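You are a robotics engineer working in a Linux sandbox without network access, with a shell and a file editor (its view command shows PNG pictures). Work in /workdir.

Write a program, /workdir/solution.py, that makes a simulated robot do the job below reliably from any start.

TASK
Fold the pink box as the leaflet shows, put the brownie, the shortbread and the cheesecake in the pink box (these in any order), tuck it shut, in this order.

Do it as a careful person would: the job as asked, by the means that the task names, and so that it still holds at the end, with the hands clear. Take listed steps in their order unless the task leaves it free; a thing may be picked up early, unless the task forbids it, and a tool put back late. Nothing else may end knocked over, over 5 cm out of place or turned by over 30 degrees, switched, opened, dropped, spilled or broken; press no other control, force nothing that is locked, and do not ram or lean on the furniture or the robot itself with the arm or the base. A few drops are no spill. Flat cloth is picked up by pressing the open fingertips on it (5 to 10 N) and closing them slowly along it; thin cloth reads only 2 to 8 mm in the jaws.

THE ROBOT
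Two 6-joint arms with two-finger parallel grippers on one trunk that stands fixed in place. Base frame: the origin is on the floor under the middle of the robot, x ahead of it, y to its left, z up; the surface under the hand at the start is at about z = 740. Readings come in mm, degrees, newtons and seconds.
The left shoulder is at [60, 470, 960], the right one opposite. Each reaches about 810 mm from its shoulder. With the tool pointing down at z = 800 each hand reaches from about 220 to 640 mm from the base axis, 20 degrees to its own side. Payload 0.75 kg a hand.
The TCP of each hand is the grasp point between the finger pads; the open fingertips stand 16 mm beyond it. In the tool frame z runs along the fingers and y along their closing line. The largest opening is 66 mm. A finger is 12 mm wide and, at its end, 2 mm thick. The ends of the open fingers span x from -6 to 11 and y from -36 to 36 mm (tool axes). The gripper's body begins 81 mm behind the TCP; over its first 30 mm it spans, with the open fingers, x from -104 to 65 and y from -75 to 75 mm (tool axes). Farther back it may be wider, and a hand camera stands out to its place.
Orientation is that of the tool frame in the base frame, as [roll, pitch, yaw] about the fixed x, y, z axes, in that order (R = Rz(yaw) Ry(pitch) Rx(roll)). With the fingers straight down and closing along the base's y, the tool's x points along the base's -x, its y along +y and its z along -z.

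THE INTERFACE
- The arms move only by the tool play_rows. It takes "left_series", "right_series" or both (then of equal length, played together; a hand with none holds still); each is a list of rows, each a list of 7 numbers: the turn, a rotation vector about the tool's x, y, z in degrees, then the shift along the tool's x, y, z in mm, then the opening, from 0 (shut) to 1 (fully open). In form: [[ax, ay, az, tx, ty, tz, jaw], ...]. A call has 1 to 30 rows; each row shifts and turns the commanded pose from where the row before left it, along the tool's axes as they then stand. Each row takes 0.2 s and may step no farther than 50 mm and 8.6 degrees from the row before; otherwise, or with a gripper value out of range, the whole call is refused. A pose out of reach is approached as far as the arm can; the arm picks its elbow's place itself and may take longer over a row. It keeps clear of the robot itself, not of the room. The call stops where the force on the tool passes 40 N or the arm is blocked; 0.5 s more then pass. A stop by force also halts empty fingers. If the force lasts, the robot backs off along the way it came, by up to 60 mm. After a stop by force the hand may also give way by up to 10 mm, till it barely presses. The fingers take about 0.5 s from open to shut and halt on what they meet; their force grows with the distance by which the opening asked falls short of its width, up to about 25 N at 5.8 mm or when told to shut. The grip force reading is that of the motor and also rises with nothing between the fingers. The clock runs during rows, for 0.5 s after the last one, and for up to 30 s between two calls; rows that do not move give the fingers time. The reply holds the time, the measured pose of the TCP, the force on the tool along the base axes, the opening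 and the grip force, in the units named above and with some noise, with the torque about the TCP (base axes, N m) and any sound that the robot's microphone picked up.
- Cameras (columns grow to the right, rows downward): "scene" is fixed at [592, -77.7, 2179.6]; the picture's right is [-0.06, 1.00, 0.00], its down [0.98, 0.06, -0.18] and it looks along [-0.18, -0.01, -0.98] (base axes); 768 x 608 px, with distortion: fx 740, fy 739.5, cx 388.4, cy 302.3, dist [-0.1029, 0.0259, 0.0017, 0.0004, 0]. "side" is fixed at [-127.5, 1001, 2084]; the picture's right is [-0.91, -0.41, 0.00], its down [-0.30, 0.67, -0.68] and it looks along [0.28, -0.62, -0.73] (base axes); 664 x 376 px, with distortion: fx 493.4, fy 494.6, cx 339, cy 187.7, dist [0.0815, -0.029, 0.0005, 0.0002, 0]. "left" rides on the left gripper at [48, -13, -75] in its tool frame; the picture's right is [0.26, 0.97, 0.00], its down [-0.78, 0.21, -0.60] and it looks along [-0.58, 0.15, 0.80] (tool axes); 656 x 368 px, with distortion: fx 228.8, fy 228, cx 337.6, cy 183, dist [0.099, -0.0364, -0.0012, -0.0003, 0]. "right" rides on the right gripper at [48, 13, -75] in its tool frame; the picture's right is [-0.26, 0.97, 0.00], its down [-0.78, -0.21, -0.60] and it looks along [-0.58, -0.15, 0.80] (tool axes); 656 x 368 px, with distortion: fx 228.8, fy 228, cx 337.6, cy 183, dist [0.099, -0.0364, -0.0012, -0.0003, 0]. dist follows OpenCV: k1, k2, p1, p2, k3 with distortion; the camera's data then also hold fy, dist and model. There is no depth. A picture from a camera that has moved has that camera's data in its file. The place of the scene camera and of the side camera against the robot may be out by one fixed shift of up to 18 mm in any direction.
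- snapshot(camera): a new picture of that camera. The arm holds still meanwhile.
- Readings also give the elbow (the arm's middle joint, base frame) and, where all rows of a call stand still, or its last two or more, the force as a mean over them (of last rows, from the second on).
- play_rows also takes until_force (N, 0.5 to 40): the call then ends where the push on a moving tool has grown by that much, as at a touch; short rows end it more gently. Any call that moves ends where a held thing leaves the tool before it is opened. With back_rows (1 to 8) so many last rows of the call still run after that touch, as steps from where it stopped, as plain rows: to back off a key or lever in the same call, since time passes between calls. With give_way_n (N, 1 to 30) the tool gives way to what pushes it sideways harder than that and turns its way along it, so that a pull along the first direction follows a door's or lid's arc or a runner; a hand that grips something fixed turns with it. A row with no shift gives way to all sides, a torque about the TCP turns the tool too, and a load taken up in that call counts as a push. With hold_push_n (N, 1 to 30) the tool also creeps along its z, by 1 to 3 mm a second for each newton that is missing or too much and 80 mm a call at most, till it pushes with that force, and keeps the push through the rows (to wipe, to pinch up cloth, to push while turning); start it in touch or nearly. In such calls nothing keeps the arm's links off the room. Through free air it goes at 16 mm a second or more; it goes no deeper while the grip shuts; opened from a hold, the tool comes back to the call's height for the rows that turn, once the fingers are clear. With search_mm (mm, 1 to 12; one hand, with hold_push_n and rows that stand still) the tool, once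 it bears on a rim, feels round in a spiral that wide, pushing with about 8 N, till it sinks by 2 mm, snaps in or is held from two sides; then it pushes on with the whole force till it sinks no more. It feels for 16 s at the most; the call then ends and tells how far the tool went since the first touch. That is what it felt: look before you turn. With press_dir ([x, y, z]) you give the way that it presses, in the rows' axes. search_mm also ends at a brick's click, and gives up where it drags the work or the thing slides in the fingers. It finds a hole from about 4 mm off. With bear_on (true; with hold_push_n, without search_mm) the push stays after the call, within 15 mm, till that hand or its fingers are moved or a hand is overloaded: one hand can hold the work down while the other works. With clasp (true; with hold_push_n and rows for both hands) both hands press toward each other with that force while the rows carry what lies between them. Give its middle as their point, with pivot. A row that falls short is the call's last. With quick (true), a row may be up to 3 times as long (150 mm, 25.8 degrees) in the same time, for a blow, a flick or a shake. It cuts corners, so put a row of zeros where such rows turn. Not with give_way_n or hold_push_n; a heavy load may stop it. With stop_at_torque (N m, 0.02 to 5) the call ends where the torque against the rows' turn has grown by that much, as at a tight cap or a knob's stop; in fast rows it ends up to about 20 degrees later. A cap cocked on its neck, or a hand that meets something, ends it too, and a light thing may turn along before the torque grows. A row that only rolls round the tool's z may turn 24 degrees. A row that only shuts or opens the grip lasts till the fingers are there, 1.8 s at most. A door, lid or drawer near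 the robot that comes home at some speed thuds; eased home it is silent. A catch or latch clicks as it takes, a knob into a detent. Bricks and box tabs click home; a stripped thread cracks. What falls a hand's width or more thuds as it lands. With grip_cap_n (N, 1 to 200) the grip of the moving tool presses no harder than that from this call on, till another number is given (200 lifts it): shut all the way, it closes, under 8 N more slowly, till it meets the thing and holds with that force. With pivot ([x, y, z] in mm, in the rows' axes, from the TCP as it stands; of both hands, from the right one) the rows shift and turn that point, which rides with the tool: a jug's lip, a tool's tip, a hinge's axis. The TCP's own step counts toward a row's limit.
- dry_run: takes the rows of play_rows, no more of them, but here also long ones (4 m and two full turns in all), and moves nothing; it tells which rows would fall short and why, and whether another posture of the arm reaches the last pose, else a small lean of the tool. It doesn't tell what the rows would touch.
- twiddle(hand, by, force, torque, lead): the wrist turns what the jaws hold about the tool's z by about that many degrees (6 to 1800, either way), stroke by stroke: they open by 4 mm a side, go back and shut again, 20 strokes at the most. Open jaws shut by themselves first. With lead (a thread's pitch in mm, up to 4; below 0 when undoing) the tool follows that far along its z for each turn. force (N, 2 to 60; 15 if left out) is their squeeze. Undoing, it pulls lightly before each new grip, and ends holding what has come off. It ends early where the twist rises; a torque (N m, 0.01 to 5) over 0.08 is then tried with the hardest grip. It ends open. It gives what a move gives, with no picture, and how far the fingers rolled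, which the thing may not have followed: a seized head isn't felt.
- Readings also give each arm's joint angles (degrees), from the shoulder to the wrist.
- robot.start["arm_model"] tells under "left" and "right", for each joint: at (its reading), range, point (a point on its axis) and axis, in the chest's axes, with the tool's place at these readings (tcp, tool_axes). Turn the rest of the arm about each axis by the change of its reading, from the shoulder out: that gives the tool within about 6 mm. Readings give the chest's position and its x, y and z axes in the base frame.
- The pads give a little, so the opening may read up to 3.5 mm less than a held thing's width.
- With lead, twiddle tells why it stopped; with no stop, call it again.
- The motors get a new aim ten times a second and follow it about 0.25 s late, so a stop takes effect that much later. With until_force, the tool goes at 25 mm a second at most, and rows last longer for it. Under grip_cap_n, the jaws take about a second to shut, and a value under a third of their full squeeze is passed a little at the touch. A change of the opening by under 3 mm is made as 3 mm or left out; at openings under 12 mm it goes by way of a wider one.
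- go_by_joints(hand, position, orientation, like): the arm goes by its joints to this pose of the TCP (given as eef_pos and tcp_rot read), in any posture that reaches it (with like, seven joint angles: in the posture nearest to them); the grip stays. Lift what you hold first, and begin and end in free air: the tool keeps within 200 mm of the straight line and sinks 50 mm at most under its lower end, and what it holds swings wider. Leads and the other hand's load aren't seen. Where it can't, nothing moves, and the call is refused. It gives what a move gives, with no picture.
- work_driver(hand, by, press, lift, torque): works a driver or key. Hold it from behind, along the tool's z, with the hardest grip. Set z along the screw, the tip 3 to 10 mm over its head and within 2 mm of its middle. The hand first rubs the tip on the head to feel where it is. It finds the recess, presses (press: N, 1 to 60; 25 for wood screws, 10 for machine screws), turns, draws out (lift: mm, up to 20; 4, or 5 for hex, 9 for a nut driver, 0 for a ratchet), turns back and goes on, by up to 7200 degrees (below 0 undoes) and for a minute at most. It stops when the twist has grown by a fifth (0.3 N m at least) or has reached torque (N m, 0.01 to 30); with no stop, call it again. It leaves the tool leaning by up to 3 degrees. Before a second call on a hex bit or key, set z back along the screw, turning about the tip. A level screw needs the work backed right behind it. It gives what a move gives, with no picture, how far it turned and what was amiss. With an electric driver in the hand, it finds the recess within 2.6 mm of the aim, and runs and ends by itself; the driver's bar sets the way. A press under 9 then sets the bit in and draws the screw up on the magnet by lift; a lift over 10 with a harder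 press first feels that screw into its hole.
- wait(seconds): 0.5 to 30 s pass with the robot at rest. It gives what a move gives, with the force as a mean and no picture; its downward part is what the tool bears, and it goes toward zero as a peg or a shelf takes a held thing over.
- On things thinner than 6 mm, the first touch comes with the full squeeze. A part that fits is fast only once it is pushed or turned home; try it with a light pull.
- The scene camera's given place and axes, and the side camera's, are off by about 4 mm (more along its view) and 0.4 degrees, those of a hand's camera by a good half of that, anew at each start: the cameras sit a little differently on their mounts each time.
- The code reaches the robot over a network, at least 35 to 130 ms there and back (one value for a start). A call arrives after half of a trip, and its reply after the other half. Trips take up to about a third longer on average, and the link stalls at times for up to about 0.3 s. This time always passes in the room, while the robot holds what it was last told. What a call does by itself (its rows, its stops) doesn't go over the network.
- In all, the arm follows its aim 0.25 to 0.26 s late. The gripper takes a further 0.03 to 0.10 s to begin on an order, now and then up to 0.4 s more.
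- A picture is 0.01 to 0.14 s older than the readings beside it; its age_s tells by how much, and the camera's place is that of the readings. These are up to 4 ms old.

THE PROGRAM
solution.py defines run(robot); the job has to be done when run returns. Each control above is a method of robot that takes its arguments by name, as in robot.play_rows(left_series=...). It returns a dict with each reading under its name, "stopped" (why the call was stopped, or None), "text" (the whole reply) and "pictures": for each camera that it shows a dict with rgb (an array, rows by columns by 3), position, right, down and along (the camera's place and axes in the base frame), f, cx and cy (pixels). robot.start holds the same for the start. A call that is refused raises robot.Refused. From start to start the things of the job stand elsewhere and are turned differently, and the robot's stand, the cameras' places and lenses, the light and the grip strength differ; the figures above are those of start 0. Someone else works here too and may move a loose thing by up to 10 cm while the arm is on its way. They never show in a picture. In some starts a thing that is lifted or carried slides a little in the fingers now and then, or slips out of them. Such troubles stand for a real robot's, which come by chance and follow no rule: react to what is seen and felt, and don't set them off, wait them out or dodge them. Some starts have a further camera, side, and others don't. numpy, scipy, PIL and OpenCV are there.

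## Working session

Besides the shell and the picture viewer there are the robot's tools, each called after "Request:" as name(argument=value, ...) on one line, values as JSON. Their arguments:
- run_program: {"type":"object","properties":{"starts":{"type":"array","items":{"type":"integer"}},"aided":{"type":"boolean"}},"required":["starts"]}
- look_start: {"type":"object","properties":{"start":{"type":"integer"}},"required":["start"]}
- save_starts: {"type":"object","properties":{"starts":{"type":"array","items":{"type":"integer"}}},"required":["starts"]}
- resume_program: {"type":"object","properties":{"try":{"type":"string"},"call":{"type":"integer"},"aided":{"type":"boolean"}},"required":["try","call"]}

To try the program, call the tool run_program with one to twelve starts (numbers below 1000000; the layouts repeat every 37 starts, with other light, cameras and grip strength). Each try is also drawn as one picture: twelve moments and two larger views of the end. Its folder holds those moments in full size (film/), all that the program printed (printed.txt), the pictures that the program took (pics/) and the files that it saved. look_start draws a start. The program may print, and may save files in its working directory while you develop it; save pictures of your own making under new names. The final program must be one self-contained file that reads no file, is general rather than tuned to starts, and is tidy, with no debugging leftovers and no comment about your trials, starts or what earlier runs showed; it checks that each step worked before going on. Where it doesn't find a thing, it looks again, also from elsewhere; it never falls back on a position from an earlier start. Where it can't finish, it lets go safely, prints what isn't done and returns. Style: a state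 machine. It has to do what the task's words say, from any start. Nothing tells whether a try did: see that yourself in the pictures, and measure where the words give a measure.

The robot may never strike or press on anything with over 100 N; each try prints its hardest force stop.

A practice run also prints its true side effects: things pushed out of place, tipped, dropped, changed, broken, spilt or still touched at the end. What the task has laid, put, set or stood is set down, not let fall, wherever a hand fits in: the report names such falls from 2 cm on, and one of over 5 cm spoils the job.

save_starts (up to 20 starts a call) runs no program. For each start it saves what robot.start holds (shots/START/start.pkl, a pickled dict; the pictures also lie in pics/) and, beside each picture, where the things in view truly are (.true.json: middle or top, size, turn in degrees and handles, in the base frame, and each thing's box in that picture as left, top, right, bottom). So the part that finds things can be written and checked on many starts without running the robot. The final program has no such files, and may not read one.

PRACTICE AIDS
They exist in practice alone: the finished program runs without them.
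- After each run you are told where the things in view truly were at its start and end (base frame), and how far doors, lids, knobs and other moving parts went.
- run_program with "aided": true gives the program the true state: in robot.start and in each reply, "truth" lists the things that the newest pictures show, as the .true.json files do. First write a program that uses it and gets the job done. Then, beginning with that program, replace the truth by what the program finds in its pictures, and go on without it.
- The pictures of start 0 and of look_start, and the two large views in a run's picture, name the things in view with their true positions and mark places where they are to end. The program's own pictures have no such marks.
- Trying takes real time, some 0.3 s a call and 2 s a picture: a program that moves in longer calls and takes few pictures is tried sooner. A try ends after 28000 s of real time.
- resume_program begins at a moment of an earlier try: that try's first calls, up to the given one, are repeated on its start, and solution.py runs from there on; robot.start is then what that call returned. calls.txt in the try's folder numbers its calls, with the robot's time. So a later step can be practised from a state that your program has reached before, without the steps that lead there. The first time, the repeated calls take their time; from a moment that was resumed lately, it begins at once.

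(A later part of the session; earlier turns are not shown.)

Request:
run_program(starts=[17,16,24,10,3,1], aided=true)

```text
start 17: the program ran to its end; ended at 1117 s after 488 calls; force stops 0; side effects: none; picture: runs/085_start17/film.png
truly, at the start (base frame, mm): pink box middle [436.0, -129.0, 741.0], turned 143.0 degrees; brownie middle [329.0, 134.0, 751.0], turned -77.0 degrees; pink box inside top [435.0, -131.0, 743.0], turned 143.0 degrees; shortbread middle [440.0, 207.0, 749.0], turned -77.0 degrees; cheesecake middle [616.0, 141.0, 751.0], turned -109.0 degrees; pink box right front ear middle [416.0, 39.0, 741.0], turned to -0.0 degrees (shut 90.0, open 0.0); pink box inner wall middle [544.0, 14.0, 741.0], turned to -0.0 degrees (shut 90.0, open 0.0); pink box wall top middle [527.0, -8.0, 741.0], turned to -0.0 degrees (shut 90.0, open 0.0); pink box right side middle [342.0, -59.0, 741.0], turned to 0.0 degrees (shut 90.0, open 0.0); pink box front wall middle [509.0, -32.0, 741.0], turned to -0.0 degrees (shut 90.0, open 0.0); pink box right back ear middle [269.0, -157.0, 741.0], turned to 0.0 degrees (shut 90.0, open 0.0); pink box back wall middle [363.0, -227.0, 741.0], turned to -0.0 degrees (shut 90.0, open 0.0); pink box right lid wing middle [205.0, -260.0, 741.0], turned to 0.0 degrees (shut 90.0, open 0.0); pink box lid middle [293.0, -321.0, 741.0], turned to 0.0 degrees (shut 90.0, open 0.0); pink box left front ear middle [603.0, -102.0, 741.0], turned to -0.0 degrees (shut 90.0, open 0.0); pink box left side middle [530.0, -200.0, 741.0], turned to 0.0 degrees (shut 90.0, open 0.0)
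truly, at the end (base frame, mm): pink box middle [335.0, -179.0, 742.0], turned 143.0 degrees; brownie middle [338.0, 210.0, 751.0], turned -68.0 degrees; pink box inside top [334.0, -180.0, 743.0], turned 143.0 degrees; shortbread middle [440.0, 207.0, 749.0], turned -77.0 degrees; cheesecake middle [538.0, 209.0, 751.0], turned -108.0 degrees; pink box left lid wing middle [272.0, -437.0, 742.0], turned to 0.1 degrees (shut 90.0, open 0.0); pink box left back ear middle [337.0, -334.0, 767.0], turned to -1.1 degrees (shut 90.0, open 0.0); pink box lid middle [189.0, -369.0, 741.0], turned to -0.0 degrees (shut 90.0, open 0.0); pink box lid flap middle [121.0, -458.0, 741.0], turned to -0.0 degrees (shut 90.0, open 0.0); pink box back wall middle [260.0, -276.0, 742.0], turned to 0.0 degrees (shut 90.0, open 0.0); pink box right lid wing middle [102.0, -306.0, 741.0], turned to -0.0 degrees (shut 90.0, open 0.0); pink box left side middle [410.0, -237.0, 767.0], turned to 80.9 degrees (shut 90.0, open 0.0); pink box right back ear middle [168.0, -204.0, 742.0], turned to 0.2 degrees (shut 90.0, open 0.0)
truly, parts that move: pink box right front ear turns from 90 (shut) to 0 (open) degrees: -0 at the start, -0 to 0.1 on the way, 0.1 at the end; pink box inner wall turns from 90 (shut) to 0 (open) degrees: -0 at the start, -0 to -0 on the way, 0 at the end; pink box wall top turns from 90 (shut) to 0 (open) degrees: -0 at the start, -0 to -0 on the way, -0 at the end; pink box right side turns from 90 (shut) to 0 (open) degrees: 0 at the start, 0 to 0.9 on the way, 0.9 at the end; pink box front wall turns from 90 (shut) to 0 (open) degrees: -0 at the start, -0 to 0.1 on the way, 0.1 at the end; pink box right back ear turns from 90 (shut) to 0 (open) degrees: 0 at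 the start, 0 to 0.3 on the way, 0.2 at the end; pink box back wall turns from 90 (shut) to 0 (open) degrees: -0 at the start, -0.5 to 0.3 on the way, 0 at the end; pink box right lid wing turns from 90 (shut) to 0 (open) degrees: 0 at the start, 0 to 0 on the way, -0 at the end
HALT call 488
END raise the second side wall troubles 12 visits 1 1 3 5 13 calls 488 sim 1117 real 535 cpu 64

start 16: the program ran to its end; ended at 1094 s after 491 calls; force stops 0; side effects: none; picture: runs/085_start16/film.png
truly, at the start (base frame, mm): pink box middle [363.0, -134.0, 741.0], turned 146.0 degrees; brownie middle [313.0, 125.0, 751.0], turned 6.0 degrees; pink box inside top [362.0, -135.0, 743.0], turned 146.0 degrees; shortbread middle [378.0, 209.0, 749.0], turned -156.0 degrees; cheesecake middle [615.0, 99.0, 751.0], turned 53.0 degrees; pink box right side middle [266.0, -68.0, 741.0], turned to 0.0 degrees (shut 90.0, open 0.0); pink box back wall middle [294.0, -235.0, 741.0], turned to -0.0 degrees (shut 90.0, open 0.0); pink box front wall middle [431.0, -32.0, 741.0], turned to -0.0 degrees (shut 90.0, open 0.0); pink box right back ear middle [198.0, -169.0, 741.0], turned to 0.0 degrees (shut 90.0, open 0.0); pink box right front ear middle [334.0, 33.0, 741.0], turned to -0.0 degrees (shut 90.0, open 0.0); pink box left side middle [460.0, -199.0, 741.0], turned to 0.0 degrees (shut 90.0, open 0.0); pink box wall top middle [447.0, -8.0, 741.0], turned to -0.0 degrees (shut 90.0, open 0.0); pink box inner wall middle [463.0, 15.0, 741.0], turned to -0.0 degrees (shut 90.0, open 0.0); pink box left back ear middle [392.0, -300.0, 741.0], turned to 0.0 degrees (shut 90.0, open 0.0); pink box left front ear middle [528.0, -98.0, 741.0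], turned to -0.0 degrees (shut 90.0, open 0.0); pink box lid middle [229.0, -332.0, 741.0], turned to -0.0 degrees (shut 90.0, open 0.0)
truly, at the end (base frame, mm): pink box middle [336.0, -185.0, 741.0], turned 145.0 degrees; brownie middle [342.0, 311.0, 751.0], turned 30.0 degrees; pink box inside top [335.0, -186.0, 743.0], turned 145.0 degrees; shortbread middle [378.0, 209.0, 749.0], turned -156.0 degrees; cheesecake middle [482.0, 292.0, 751.0], turned 53.0 degrees; pink box left lid wing middle [286.0, -445.0, 742.0], turned to 0.0 degrees (shut 90.0, open 0.0); pink box left back ear middle [345.0, -339.0, 767.0], turned to -0.9 degrees (shut 90.0, open 0.0); pink box lid middle [200.0, -382.0, 742.0], turned to -0.0 degrees (shut 90.0, open 0.0); pink box lid flap middle [136.0, -474.0, 741.0], turned to 0.0 degrees (shut 90.0, open 0.0); pink box back wall middle [266.0, -285.0, 742.0], turned to 0.0 degrees (shut 90.0, open 0.0); pink box right lid wing middle [110.0, -323.0, 742.0], turned to -0.0 degrees (shut 90.0, open 0.0); pink box left side middle [414.0, -239.0, 767.0], turned to 81.5 degrees (shut 90.0, open 0.0); pink box right back ear middle [170.0, -218.0, 742.0], turned to 0.2 degrees (shut 90.0, open 0.0); brass vane wheel middle [624.0, 680.0, 805.0], turned -90.0 degrees
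truly, parts that move: pink box right side turns from 90 (shut) to 0 (open) degrees: 0 at the start, 0 to 1.1 on the way, 1.1 at the end; pink box back wall turns from 90 (shut) to 0 (open) degrees: -0 at the start, -0.3 to 0.2 on the way, 0 at the end; pink box front wall turns from 90 (shut) to 0 (open) degrees: -0 at the start, -0 to 0.6 on the way, 0.6 at the end; pink box right back ear turns from 90 (shut) to 0 (open) degrees: 0 at the start, 0 to 0.2 on the way, 0.2 at the end; pink box right front ear turns from 90 (shut) to 0 (open) degrees: -0 at the start, -0 to 0.5 on the way, 0.5 at the end; pink box left side turns from 90 (shut) to 0 (open) degrees: 0 at the start, 0 to 137.6 on the way, 81.5 at the end; pink box wall top turns from 90 (shut) to 0 (open) degrees: -0 at the start, -0 to -0 on the way, 0 at the end; pink box inner wall turns from 90 (shut) to 0 (open) degrees: -0 at the start, -0 to -0 on the way, 0 at the end
HALT call 491
END raise the second side wall troubles 13 visits 1 1 4 4 13 calls 491 sim 1094 real 523 cpu 69

start 24: the program ran to its end; ended at 687 s after 361 calls; force stops 2, the hardest at 48 N; side effects: treat box right front ear is still touched; picture: runs/085_start24/film.png
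truly, at the start (base frame, mm): pink box middle [457.0, -237.0, 741.0], turned -144.0 degrees; brownie middle [321.0, 41.0, 751.0], turned 72.0 degrees; pink box inside top [458.0, -239.0, 743.0], turned -144.0 degrees; shortbread middle [521.0, 11.0, 749.0], turned 103.0 degrees; cheesecake middle [510.0, 158.0, 751.0], turned -140.0 degrees; pink box right side middle [362.0, -307.0, 741.0], turned to 0.0 degrees (shut 90.0, open 0.0); pink box front wall middle [384.0, -139.0, 741.0], turned to -0.0 degrees (shut 90.0, open 0.0); pink box right front ear middle [290.0, -208.0, 741.0], turned to -0.0 degrees (shut 90.0, open 0.0); pink box wall top middle [367.0, -116.0, 741.0], turned to -0.0 degrees (shut 90.0, open 0.0); pink box inner wall middle [350.0, -93.0, 741.0], turned to 0.0 degrees (shut 90.0, open 0.0); pink box back wall middle [529.0, -336.0, 741.0], turned to -0.0 degrees (shut 90.0, open 0.0); pink box right back ear middle [435.0, -405.0, 741.0], turned to 0.0 degrees (shut 90.0, open 0.0); pink box left side middle [551.0, -168.0, 741.0], turned to 0.0 degrees (shut 90.0, open 0.0); pink box left front ear middle [478.0, -69.0, 741.0], turned to -0.0 degrees (shut 90.0, open 0.0); pink box left back ear middle [623.0, -266.0, 741.0], turned to 0.0 degrees (shut 90.0, open 0.0); pink box lid middle [599.0, -430.0, 741.0], turned to 0.0 degrees (shut 90.0, open 0.0)
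truly, at the end (base frame, mm): pink box middle [325.0, -206.0, 741.0], turned -150.0 degrees; brownie middle [339.0, 263.0, 751.0], turned 95.0 degrees; pink box inside top [326.0, -207.0, 743.0], turned -150.0 degrees; shortbread middle [543.0, 281.0, 749.0], turned 126.0 degrees; cheesecake middle [442.0, 221.0, 751.0], turned -138.0 degrees; pink box back wall middle [387.0, -311.0, 741.0], turned to -0.0 degrees (shut 90.0, open 0.0); pink box left side middle [427.0, -147.0, 742.0], turned to 0.8 degrees (shut 90.0, open 0.0); pink box right side middle [243.0, -254.0, 767.0], turned to 81.2 degrees (shut 90.0, open 0.0); pink box left back ear middle [488.0, -252.0, 742.0], turned to 0.5 degrees (shut 90.0, open 0.0); pink box right back ear middle [304.0, -359.0, 767.0], turned to -0.8 degrees (shut 90.0, open 0.0); pink box front wall middle [264.0, -100.0, 742.0], turned to 0.0 degrees (shut 90.0, open 0.0); pink box lid middle [446.0, -413.0, 741.0], turned to -0.0 degrees (shut 90.0, open 0.0); pink box right front ear middle [187.0, -145.0, 768.0], turned to 12.0 degrees (shut 90.0, open 0.0); pink box left front ear middle [365.0, -41.0, 742.0], turned to 0.4 degrees (shut 90.0, open 0.0); pink box wall top middle [249.0, -75.0, 742.0], turned to -0.0 degrees (shut 90.0, open 0.0); pink box left lid wing middle [540.0, -362.0, 742.0], turned to 0.8 degrees (shut 90.0, open 0.0)
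truly, parts that move: pink box right side turns from 90 (shut) to 0 (open) degrees: 0 at the start, 0 to 137 on the way, 81.2 at the end; pink box front wall turns from 90 (shut) to 0 (open) degrees: -0 at the start, -0 to 0.5 on the way, 0 at the end; pink box right front ear turns from 90 (shut) to 0 (open) degrees: -0 at the start, -3.6 to 23.9 on the way, 12 at the end; pink box wall top turns from 90 (shut) to 0 (open) degrees: -0 at the start, -0 to -0 on the way, -0 at the end; pink box inner wall turns from 90 (shut) to 0 (open) degrees: 0 at the start, 0 to 0 on the way, -0 at the end; pink box back wall turns from 90 (shut) to 0 (open) degrees: -0 at the start, -0.4 to 0.2 on the way, -0 at the end; pink box right back ear turns from 90 (shut) to 0 (open) degrees: 0 at the start, -3.7 to 0.1 on the way, -0.8 at the end; pink box left side turns from 90 (shut) to 0 (open) degrees: 0 at the start, 0 to 1.6 on the way, 0.8 at the end
HALT call 361
END raise the second side wall troubles 2 visits 1 1 4 6 13 calls 361 sim 687 real 369 cpu 27

start 10: the program ran to its end; ended at 734 s after 287 calls; force stops 0; side effects: none; picture: runs/085_start10/film.png
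truly, at the start (base frame, mm): pink box middle [344.0, -248.0, 741.0], turned -160.0 degrees; brownie middle [332.0, 63.0, 751.0], turned -30.0 degrees; pink box inside top [345.0, -249.0, 743.0], turned -160.0 degrees; shortbread middle [451.0, 130.0, 749.0], turned 28.0 degrees; cheesecake middle [503.0, -15.0, 751.0], turned -1.0 degrees; pink box left side middle [455.0, -208.0, 741.0], turned to 0.0 degrees (shut 90.0, open 0.0); pink box front wall middle [303.0, -133.0, 741.0], turned to -0.0 degrees (shut 90.0, open 0.0); pink box left front ear middle [413.0, -93.0, 741.0], turned to -0.0 degrees (shut 90.0, open 0.0); pink box wall top middle [294.0, -105.0, 741.0], turned to -0.0 degrees (shut 90.0, open 0.0); pink box inner wall middle [284.0, -79.0, 741.0], turned to 0.0 degrees (shut 90.0, open 0.0); pink box right side middle [234.0, -287.0, 741.0], turned to 0.0 degrees (shut 90.0, open 0.0); pink box back wall middle [385.0, -363.0, 741.0], turned to -0.0 degrees (shut 90.0, open 0.0); pink box right front ear middle [193.0, -172.0, 741.0], turned to -0.0 degrees (shut 90.0, open 0.0); pink box left back ear middle [495.0, -323.0, 741.0], turned to 0.0 degrees (shut 90.0, open 0.0); pink box right back ear middle [275.0, -402.0, 741.0], turned to 0.0 degrees (shut 90.0, open 0.0); box leaflet middle [676.0, -323.0, 873.0], turned -93.0 degrees
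truly, at the end (base frame, mm): pink box middle [392.0, -236.0, 741.0], turned -167.0 degrees; brownie middle [340.0, 251.0, 751.0], turned -11.0 degrees; pink box inside top [392.0, -238.0, 743.0], turned -167.0 degrees; shortbread middle [441.0, 211.0, 749.0], turned 35.0 degrees; cheesecake middle [542.0, 264.0, 751.0], turned 25.0 degrees; pink box back wall middle [418.0, -356.0, 742.0], turned to 0.0 degrees (shut 90.0, open 0.0); pink box left side middle [506.0, -210.0, 742.0], turned to 0.3 degrees (shut 90.0, open 0.0); pink box left back ear middle [532.0, -329.0, 742.0], turned to 0.3 degrees (shut 90.0, open 0.0); pink box right side middle [279.0, -262.0, 752.0], turned to 23.0 degrees (shut 90.0, open 0.0); pink box right back ear middle [306.0, -380.0, 752.0], turned to 0.2 degrees (shut 90.0, open 0.0); pink box front wall middle [365.0, -117.0, 742.0], turned to 0.1 degrees (shut 90.0, open 0.0); pink box lid middle [444.0, -470.0, 742.0], turned to -0.0 degrees (shut 90.0, open 0.0); pink box left front ear middle [479.0, -91.0, 742.0], turned to 0.2 degrees (shut 90.0, open 0.0); pink box wall top middle [358.0, -89.0, 742.0], turned to -0.0 degrees (shut 90.0, open 0.0); pink box left lid wing middle [549.0, -449.0, 742.0], turned to 0.0 degrees (shut 90.0, open 0.0); pink box right front ear middle [252.0, -142.0, 751.0], turned to -0.0 degrees (shut 90.0, open 0.0)
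truly, parts that move: pink box left side turns from 90 (shut) to 0 (open) degrees: 0 at the start, 0 to 0.3 on the way, 0.3 at the end; pink box front wall turns from 90 (shut) to 0 (open) degrees: -0 at the start, -0 to 0.8 on the way, 0.1 at the end; pink box left front ear turns from 90 (shut) to 0 (open) degrees: -0 at the start, -0 to 0.5 on the way, 0.2 at the end; pink box wall top turns from 90 (shut) to 0 (open) degrees: -0 at the start, -0 to -0 on the way, -0 at the end; pink box inner wall turns from 90 (shut) to 0 (open) degrees: 0 at the start, 0 to 0 on the way, -0 at the end; pink box right side turns from 90 (shut) to 0 (open) degrees: 0 at the start, 0 to 46 on the way, 23 at the end; pink box back wall turns from 90 (shut) to 0 (open) degrees: -0 at the start, -0 to 0.2 on the way, 0 at the end; pink box right front ear turns from 90 (shut) to 0 (open) degrees: -0 at the start, -0 to 0.2 on the way, -0 at the end
HALT call 287
END raise the first side wall troubles 0 visits 1 1 4 13 calls 287 sim 734 real 563 cpu 253

start 3: the program ran to its end; ended at 2732 s after 1112 calls; force stops 0; side effects: none; picture: runs/085_start3/film.png
truly, at the start (base frame, mm): pink box middle [353.0, -283.0, 741.0], turned 177.0 degrees; brownie middle [332.0, 76.0, 751.0], turned 149.0 degrees; pink box inside top [353.0, -285.0, 743.0], turned 177.0 degrees; shortbread middle [510.0, 84.0, 749.0], turned -118.0 degrees; cheesecake middle [572.0, -79.0, 751.0], turned -32.0 degrees; pink box inner wall middle [362.0, -104.0, 741.0], turned to 0.0 degrees (shut 90.0, open 0.0); pink box wall top middle [361.0, -132.0, 741.0], turned to -0.0 degrees (shut 90.0, open 0.0); pink box back wall middle [347.0, -405.0, 741.0], turned to -0.0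 degrees (shut 90.0, open 0.0); pink box right side middle [236.0, -277.0, 741.0], turned to 0.0 degrees (shut 90.0, open 0.0); pink box right back ear middle [230.0, -399.0, 741.0], turned to 0.0 degrees (shut 90.0, open 0.0); pink box front wall middle [359.0, -161.0, 741.0], turned to -0.0 degrees (shut 90.0, open 0.0); pink box left side middle [470.0, -289.0, 741.0], turned to 0.0 degrees (shut 90.0, open 0.0); pink box right front ear middle [243.0, -155.0, 741.0], turned to -0.0 degrees (shut 90.0, open 0.0); pink box left back ear middle [464.0, -411.0, 741.0], turned to 0.0 degrees (shut 90.0, open 0.0); pink box left front ear middle [476.0, -167.0, 741.0], turned to -0.0 degrees (shut 90.0, open 0.0); pink box lid middle [341.0, -522.0, 741.0], turned to 0.0 degrees (shut 90.0, open 0.0)
truly, at the end (base frame, mm): pink box middle [369.0, 27.0, 741.0], turned 178.0 degrees; pink box inside top [369.0, 26.0, 743.0], turned 178.0 degrees; shortbread middle [333.0, 63.0, 752.0], turned -2.0 degrees; cheesecake middle [408.0, 61.0, 754.0], turned 178.0 degrees; steel bell bracket middle [509.0, 700.0, 779.0], turned -90.0 degrees; brass vane wheel middle [624.0, 580.0, 805.0], turned -90.0 degrees; pink box wall top middle [372.0, 121.0, 793.0], turned to 79.4 degrees (shut 90.0, open 0.0); chime parts board middle [586.0, 635.0, 786.0], turned -90.0 degrees; pink box right front ear middle [309.0, 122.0, 767.0], turned to 89.6 degrees (shut 90.0, open 0.0); pink box front wall middle [372.0, 124.0, 767.0], turned to 89.5 degrees (shut 90.0, open 0.0)
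truly, parts that move: pink box inner wall turns from 90 (shut) to 0 (open) degrees: 0 at the start, 0 to 125.5 on the way, 99.7 at the end; pink box wall top turns from 90 (shut) to 0 (open) degrees: -0 at the start, -0.2 to 80.5 on the way, 79.4 at the end; pink box back wall turns from 90 (shut) to 0 (open) degrees: -0 at the start, -1.1 to 89.2 on the way, 87.6 at the end; pink box right side turns from 90 (shut) to 0 (open) degrees: 0 at the start, 0 to 133.7 on the way, 89.4 at the end; pink box right back ear turns from 90 (shut) to 0 (open) degrees: 0 at the start, -0.4 to 153.1 on the way, 89.8 at the end; pink box front wall turns from 90 (shut) to 0 (open) degrees: -0 at the start, -0.2 to 91.2 on the way, 89.5 at the end; pink box left side turns from 90 (shut) to 0 (open) degrees: 0 at the start, 0 to 138.4 on the way, 89.4 at the end; pink box right front ear turns from 90 (shut) to 0 (open) degrees: -0 at the start, -0.4 to 140.8 on the way, 89.6 at the end
END None troubles 0 visits 1 1 5 5 4 3 2 2 2 4 3 6 3 5 3 2 3 3 2 2 5 calls 1112 sim 2732 real 1305 cpu 113

start 1: the program ran to its end; ended at 2669 s after 1066 calls; force stops 0; side effects: none; picture: runs/085_start1/film.png
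truly, at the start (base frame, mm): pink box middle [332.0, -191.0, 741.0], turned -174.0 degrees; brownie middle [360.0, 90.0, 751.0], turned 157.0 degrees; pink box inside top [332.0, -193.0, 743.0], turned -174.0 degrees; shortbread middle [550.0, 43.0, 749.0], turned -67.0 degrees; cheesecake middle [395.0, 234.0, 751.0], turned 133.0 degrees; pink box left side middle [448.0, -179.0, 741.0], turned to 0.0 degrees (shut 90.0, open 0.0); pink box left back ear middle [460.0, -300.0, 741.0], turned to 0.0 degrees (shut 90.0, open 0.0); pink box back wall middle [344.0, -313.0, 741.0], turned to -0.0 degrees (shut 90.0, open 0.0); pink box left front ear middle [436.0, -57.0, 741.0], turned to -0.0 degrees (shut 90.0, open 0.0); pink box front wall middle [319.0, -69.0, 741.0], turned to -0.0 degrees (shut 90.0, open 0.0); pink box inner wall middle [313.0, -12.0, 741.0], turned to 0.0 degrees (shut 90.0, open 0.0); pink box wall top middle [316.0, -41.0, 741.0], turned to -0.0 degrees (shut 90.0, open 0.0); pink box right side middle [215.0, -203.0, 741.0], turned to 0.0 degrees (shut 90.0, open 0.0); pink box right back ear middle [228.0, -324.0, 741.0], turned to 0.0 degrees (shut 90.0, open 0.0); pink box right front ear middle [203.0, -81.0, 741.0], turned to -0.0 degrees (shut 90.0, open 0.0); pink box left lid wing middle [463.0, -422.0, 741.0], turned to 0.0 degrees (shut 90.0, open 0.0)
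truly, at the end (base frame, mm): pink box middle [366.0, 12.0, 741.0], turned 179.0 degrees; brownie middle [357.0, -19.0, 754.0], turned -91.0 degrees; pink box inside top [366.0, 11.0, 743.0], turned 179.0 degrees; cheesecake middle [403.0, 44.0, 754.0], turned 178.0 degrees; pink box wall top middle [368.0, 106.0, 793.0], turned to 80.9 degrees (shut 90.0, open 0.0)
truly, parts that move: pink box left side turns from 90 (shut) to 0 (open) degrees: 0 at the start, 0 to 136.6 on the way, 89.1 at the end; pink box left back ear turns from 90 (shut) to 0 (open) degrees: 0 at the start, -3.1 to 152.7 on the way, 89.7 at the end; pink box back wall turns from 90 (shut) to 0 (open) degrees: -0 at the start, -0.9 to 90.5 on the way, 90.1 at the end; pink box left front ear turns from 90 (shut) to 0 (open) degrees: -0 at the start, -3 to 142.3 on the way, 89.6 at the end; pink box front wall turns from 90 (shut) to 0 (open) degrees: -0 at the start, -0.8 to 90.6 on the way, 89.5 at the end; pink box inner wall turns from 90 (shut) to 0 (open) degrees: 0 at the start, 0 to 125.6 on the way, 98.2 at the end; pink box wall top turns from 90 (shut) to 0 (open) degrees: -0 at the start, -0 to 83.3 on the way, 80.9 at the end; pink box right side turns from 90 (shut) to 0 (open) degrees: 0 at the start, 0 to 137.6 on the way, 89.1 at the end
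END None troubles 2 visits 1 1 3 4 5 3 2 2 2 5 3 6 3 6 3 2 3 4 2 2 3 calls 1066 sim 2669 real 1264 cpu 105
```

```bash
cd /workdir && ls && wc -l src/*.py && ls runs | tail -12
```

```text
__pycache__
dev
pics
runs
shots
solution.py
src
start0
  121 src/a_geometry.py
  250 src/b_arm.py
  106 src/c_box.py
  160 src/d_sight.py
  227 src/d_tfit.py
  192 src/e_eyes.py
  175 src/f_motion.py
  460 src/g_strokes.py
  294 src/h_job.py
 1985 total
084_start1
084_start10
084_start16
084_start17
084_start24
084_start3
085_start1
085_start10
085_start16
085_start17
085_start24
085_start3
```

```bash
cd /workdir && cat src/h_job.py
```

```text
# ------------------------------------------------------------------------------------------------ the job
# Where the arms work best on each part: the middle of the base (x, y), and where and how the hand meets the crease.
Fold = namedtuple('Fold', 'station along side goal top')
FOLDS = {'far side': Fold((325, -200), -55, 1, 79, 140), 'near side': Fold((460, -200), -55, -1, 79, 140),
         'inner': Fold((362, -290), 0, -1, 60, 140), 'far wing': Fold((345, -20), -245, 1, 87, 138),
         'flap': Fold((365, -25), 0, 1, 53, 110), 'near wing': Fold((460, -30), -240, -1, 87, 138)}
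EAR_STATION, LOCK_STATION, LID_STATION, FILL_STATION = (380, -225), (385, -90), (400, -15), (370, 20)
KEEP_CLEAR = 190                                # cakes must lie beyond this y while the box is folded
SHELF = {'cheesecake': (33, -39), 'shortbread': (33, 39), 'brownie': (-30, 8)}         # their places in the box
ENOUGH, AMPLE = 5, 16                           # margins of a rehearsal


class Job:
    """The state machine. A state's method returns True when its step is seen to be done; otherwise it has made one
    stroke toward that and is entered again."""

    def __init__(self, robot):
        self.rig, self.room = Rig(robot), Room()
        self.left, self.right = self.rig.arms
        self.eyes = Eyes(self.rig, self.room)
        self.visits, self.strokes, self.locked, self.sides = Counter(), Counter(), False, ['far side', 'near side']
        ears = ['far back ear', 'near back ear', 'near front ear', 'far front ear']
        self.states = {
            'survey the table': self.eyes.survey,
            'calibrate the arms': self.eyes.calibrate,
            'set the cakes aside': self.set_cakes_aside,
            'raise the first side wall': partial(self.raise_side, 0),
            'raise the second side wall': partial(self.raise_side, 1),
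            **{'turn in the ' + name: partial(self.turn_in, name) for name in ears},
            'raise the inner wall': partial(self.raise_panel, 'inner'),
            'lock the front wall': self.lock,
            **{'raise the ' + name: partial(self.raise_panel, name) for name in ('far wing', 'flap', 'near wing')},
            **{'square the ' + name: partial(self.square, name) for name in ears[1::-1]},
            'raise the back wall': self.raise_back,
            **{'put in the ' + name: partial(self.put_in, name) for name in CAKES},
            'tuck the box shut': self.shut}
        self.state = next(iter(self.states))

    def run(self):
        names = list(self.states)
        while self.state and self.visits[self.state] < 24:
            self.visits[self.state] += 1
            try:
                if self.states[self.state]():
                    print('Done:', self.state)
                    self.state = dict(zip(names, names[1:])).get(self.state)
            except (Trouble, self.rig.robot.Refused) as trouble:
                print('Trouble (%s): %s' % (self.state, trouble))
                self.recover()
        self.recover(park=True)
        if self.state:
            print('Not done:', ', '.join(names[names.index(self.state):]))

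    def recover(self, park=False):
        """Each hand lets go and draws back into free air."""
        for arm in self.rig.arms:
            try:
                if clearance(self.room, obstacles(self.rig, self.room, arm), arm.pose, arm.width) < 30:
                    gap, back = min(WIDE, arm.width + 22) if arm.width > .8 else 0, arm.pose @ frame(-45 * Z)
                    self.rig.move({arm: [Point(arm.pose, gap)]}, step=8, rest=3, grip=FIRM)
                    self.rig.move({arm: [back, raised(back, 25)]}, step=10, rest=2)
                    arm.resume()
                if park:
                    self.eyes.park(arm)
            except (Trouble, self.rig.robot.Refused) as trouble:
                print('Trouble in drawing back: %s' % trouble)

    def look(self, arm, name, along=0.):
        self.eyes.look(arm, name, along)
        if self.locked and self.room.angles['front'] < 75:
            self.state = 'lock the front wall'
            raise Trouble('the front wall has come open')

    # -------------------------------------------------------------------------------------------- choosing strokes
    def rehearse(self, stroke, place, cake=None):
        rehearsal = Rehearsal(self.rig, self.room, place, cake)
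        stroke(rehearsal)
        return rehearsal

    def choose(self, strokes, place):
        """The first of these strokes that has ample room with the box at `place`, or else the one with most."""
        best = (-np.inf, None)
        for stroke in strokes:
            best = max(best, (self.rehearse(stroke, place).margin, stroke), key=lambda choice: choice[0])
            if best[0] >= AMPLE:
                break
        return best

    def off_leaflet(self, place):
        return self.room.off_leaflet(apply(place, card_points(self.room.angles)))

    def perform(self, stroke, place, cake=None):
        first = self.rehearse(stroke, place, cake).arms[0]
        self.eyes.park(self.rig.other(first))
        stroke(Performance(self.rig, self.room, place))

    def walls(self):
        return [name for name in self.sides if self.room.angles[name] > 60]

    def stationed(self, strokes, station):
        """The stroke to make if the box stands well for it; otherwise the box is moved and None is returned.
        The box can be turned only by a wall."""
        margin, stroke = self.choose(strokes, self.room.box)
        margin = min(margin, self.off_leaflet(self.room.box) + 4)
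        turn = 90 if self.walls() else place_of(self.room.box)[2]
        astray = place_of(self.room.box) - (*station, turn)
        if margin >= ENOUGH and norm(astray[:2]) < (45 if margin >= AMPLE else 35) and abs(wrap(astray[2])) < 9:
            return stroke
        best = (-np.inf, None)
        for shift in sorted(product(range(-72, 73, 12), repeat=2), key=norm):
            place = on_table(*np.add(station, shift), turn)
            if AMPLE - norm(shift) / 8 > best[0]:
                room = min(AMPLE, self.choose(strokes, place)[0], self.off_leaflet(place))
                best = max(best, (room - norm(shift) / 8, place), key=lambda choice: choice[0])
        astray = place_of(inv(best[1]) @ self.room.box)
        if abs(astray[2]) < 8 and norm(astray[:2]) < (25 if margin >= ENOUGH else 7) and margin > -3:
            return stroke
        self.move_box(best[1])
        return None

    def move_box(self, to):
        flat = self.room.angles['back'] < 15
        ways = [partial(carry, arm=arm, name=name, along=along, side=FOLDS[name].side * arm.side, lean=lean, to=to)
                for arm in self.rig.arms[::-1 if flat else 1] for name in sorted(self.walls())[::-1]
                for lean in (0, 12, 25) for along in ((-40, -65, 0) if flat else (30,))]
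        if flat:
            shifted = frame(to[:3, 3], self.room.box[:3, :3])
            ways += [partial(drag, spot=spot, looks=looks, lean=lean, to=shifted)
                     for lean, looks in ((0, -90), (20, -30), (35, -45)) for spot in ((-50, -15), (-50, 25))]
        margin, stroke = self.choose(ways, self.room.box)
        if margin < -3:
            raise Trouble('the box cannot be moved')
        self.perform(stroke, self.room.box)

    def work(self, strokes, station, expect):
        """Makes one of the strokes, or first moves the box. `expect` holds the angles that it should leave."""
        stroke = self.stationed(strokes, station)
        if stroke:
            self.strokes[self.state] += 1
            try:
                self.perform(stroke, self.room.box)
            finally:
                self.room.expected = expect

    def reached(self, angle, goal, usual):
        """A crease that stays short of its goal after the usual number of strokes is let off a little."""
        return angle >= goal - 2 * max(0, self.strokes[self.state] + 1 - usual)

    # -------------------------------------------------------------------------------------------- folding
    def raise_side(self, rank):
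        """The side wall that the arm reaches better as the blank lies comes first."""
        if not self.strokes:
            self.sides.sort(reverse=place_of(self.room.box)[2] > 96)
        return self.raise_panel(self.sides[rank])

    def raise_panel(self, name):
        fold = FOLDS[name]
        self.look(self.right, name, fold.along)
        angle = self.room.angles[name] + (self.room.angles['rim'] if name == 'inner' else 0)
        if angle > 45 and self.reached(angle, fold.goal, 7 if 'wing' in name else 4):
            return True
        where = dict(name=name, along=fold.along, side=fold.side)
        if angle < (17 if self.strokes[self.state] < 3 else 11):
            strokes, expect = [partial(prise, **where)], {name: 22}
        elif 'wing' in name and angle > 55:
            strokes, expect = [partial(flatten, **where)], {name: 90}
        else:
            strokes = [partial(scoop, slant=slant, top=fold.top, **where) for slant in (32, 43, 55)]
            expect = {'inner': 60, 'rim': 4} if name == 'inner' else {name: sprung(fold.top) - 2}
        self.work([partial(stroke, lean=lean) for stroke in strokes for lean in (0, 8, 16)], fold.station, expect)

    @staticmethod
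    def ear_strokes(name, top):
        return [partial(turn_ear, name=name, flip=flip, slant=slant, top=top)
                for slant in (0, 8, -8, 16, -16) for flip in (1, -1)]

    def turn_in(self, name):
        self.look(self.right, name)
        if self.reached(self.room.angles[name], 72, 2):
            return True
        self.work(self.ear_strokes(name, 143), EAR_STATION, {name: 80})

    def square(self, name):
        """The back wall closes over the back ears only if they stand square."""
        self.look(self.right, name)
        if self.reached(self.room.angles[name], 86.5, 2):
            return True
        self.work([partial(steadied, stroke=stroke, across=-42 if 'near' in name else 42)
                   for stroke in self.ear_strokes(name, 154)], LID_STATION, {name: 90})

    def lock(self):
        self.locked = False
        self.look(self.left if self.room.box[1, 3] > LOCK_STATION[1] - 50 else self.right, 'front')
        strokes = self.strokes[self.state]
        if self.room.angles['front'] < 75:
            self.rig.clicks = 0
            self.work([lock_front], LOCK_STATION, {**ROLLED, 'near side': 88, 'far side': 88})
        elif self.rig.clicks < 2 and strokes < 7:
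            self.work([partial(press_rim, along=(0, 45, -45)[strokes % 3])], LOCK_STATION, {})
        else:
            self.locked = True
        return self.locked

    def raise_back(self):
        self.look(self.right, 'lid')
        back, lid = self.room.angles['back'], self.room.angles['lid']
        if back + lid > 24:
            return True
        if lid_point(back, lid)[1] < 11:
            stroke, expect = lift_lid, {'back': 8, 'lid': -2}
        else:
            stroke, expect = raise_back, {'back': 35, 'lid': -1}
        self.work([partial(steadied, stroke=stroke, across=0)], LID_STATION, expect)

    # -------------------------------------------------------------------------------------------- the cakes
    def cake_strokes(self, name, arm, places, most=np.inf):
        """Yields (awkwardness, stroke) for each way to take a cake to the first of `places(grasp)` that has room."""
        cake = self.room.cakes[name]
        for awkwardness, grasp, gap in cake_grasps(name):
            if awkwardness > most:
                return
            stroke = partial(move_cake, arm=arm, name=name, grasp=grasp, gap=gap)
            if arm.room(cake @ grasp) > 1 and self.rehearse(partial(stroke, to=cake), cake, name).margin > 4:
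                for to in places:
                    if self.rehearse(partial(stroke, to=to), cake, name).margin > 4:
                        yield awkwardness, partial(stroke, to=to)
                        break

    def handy(self, name):
        return any(self.cake_strokes(name, self.left, [self.room.cakes[name]], most=15))

    def set_aside(self, name):
        """The stroke that takes a cake to free table near the left arm, and its awkwardness."""
        cake, others = self.room.cakes[name], np.vstack([self.room.cake_points(but=name), self.eyes.blank_points()])
        for arm, ys in ((self.left, range(KEEP_CLEAR + 20, 400, 20)), (self.right, range(-60, 60, 20))):
            spots = [np.array([x, y, TABLE]) for x, y in product(range(340, 560, 20), ys)]
            spots = [spot for spot in spots if norm((others - spot)[:, :2], axis=1).min() > 72]
            near = cake[:3, 3] if arm is self.left else self.left.shoulder
            spots.sort(key=lambda spot: norm(spot - near) + 1500 * self.eyes.cluttered(spot))
            places = [frame(spot, Rz(heading(spot - arm.shoulder) - heading(cake[:3, 3] - arm.shoulder)) @ cake[:3, :3])
                      for spot in spots[:25]]
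            for awkwardness, stroke in self.cake_strokes(name, arm, places):
                return awkwardness + 200 * (arm is self.right), stroke
        return np.inf, None

    def make_cake_stroke(self, name, stroke):
        if stroke is None:
            raise Trouble('the %s cannot be taken' % name)
        self.perform(stroke, self.room.cakes[name], name)
        self.room.cakes[name] = stroke.keywords['to']

    def set_cakes_aside(self):
        todo = [name for name, cake in self.room.cakes.items() if cake[1, 3] < KEEP_CLEAR or not self.handy(name)]
        if not todo:
            return True
        name = min(todo, key=lambda name: self.set_aside(name)[0])
        self.eyes.look_at_cake(name)
        self.make_cake_stroke(name, self.set_aside(name)[1])
        self.eyes.look_at_cake(name, close=False)

    def inside(self, name):
        return abs(apply(inv(self.room.box) @ self.room.cakes[name], shell(cake_block(name), 100))[:, :2]).max() < 82

    def put_in(self, name):
        self.look(self.left, 'base')
        if not self.stationed([partial(brace_front)], FILL_STATION):
            return False
        self.eyes.look_at_cake(name, close=not self.inside(name))
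        if self.inside(name):
            return True
        places = [self.room.box @ frame((*SHELF[name], CARD), Rz(turn))
                  for turn in (range(0, 360, 90) if name == 'brownie' else (90, 270))]
        stroke = next(self.cake_strokes(name, self.left, places, most=30), None) or self.set_aside(name)
        self.make_cake_stroke(name, stroke[1])

    # -------------------------------------------------------------------------------------------- closing
    def shut(self):
        self.look(self.left, 'flap')
        angles = self.room.angles
        down = angles['back'] + angles['lid']
        if down > 177 or (down > 172 and self.strokes[self.state] > 3):
            return True
        if down > 166:
            self.work([press_lid], FILL_STATION, {'back': 89, 'lid': 91, 'flap': 87})
        elif down > 80:
            self.work([tuck], np.add(FILL_STATION, (0, 25)), {'back': 87, 'lid': 86, 'flap': 90})
        else:
            self.work([bend_lid], FILL_STATION, {'back': 53, 'lid': 47})


def run(robot):
    Job(robot).run()
```

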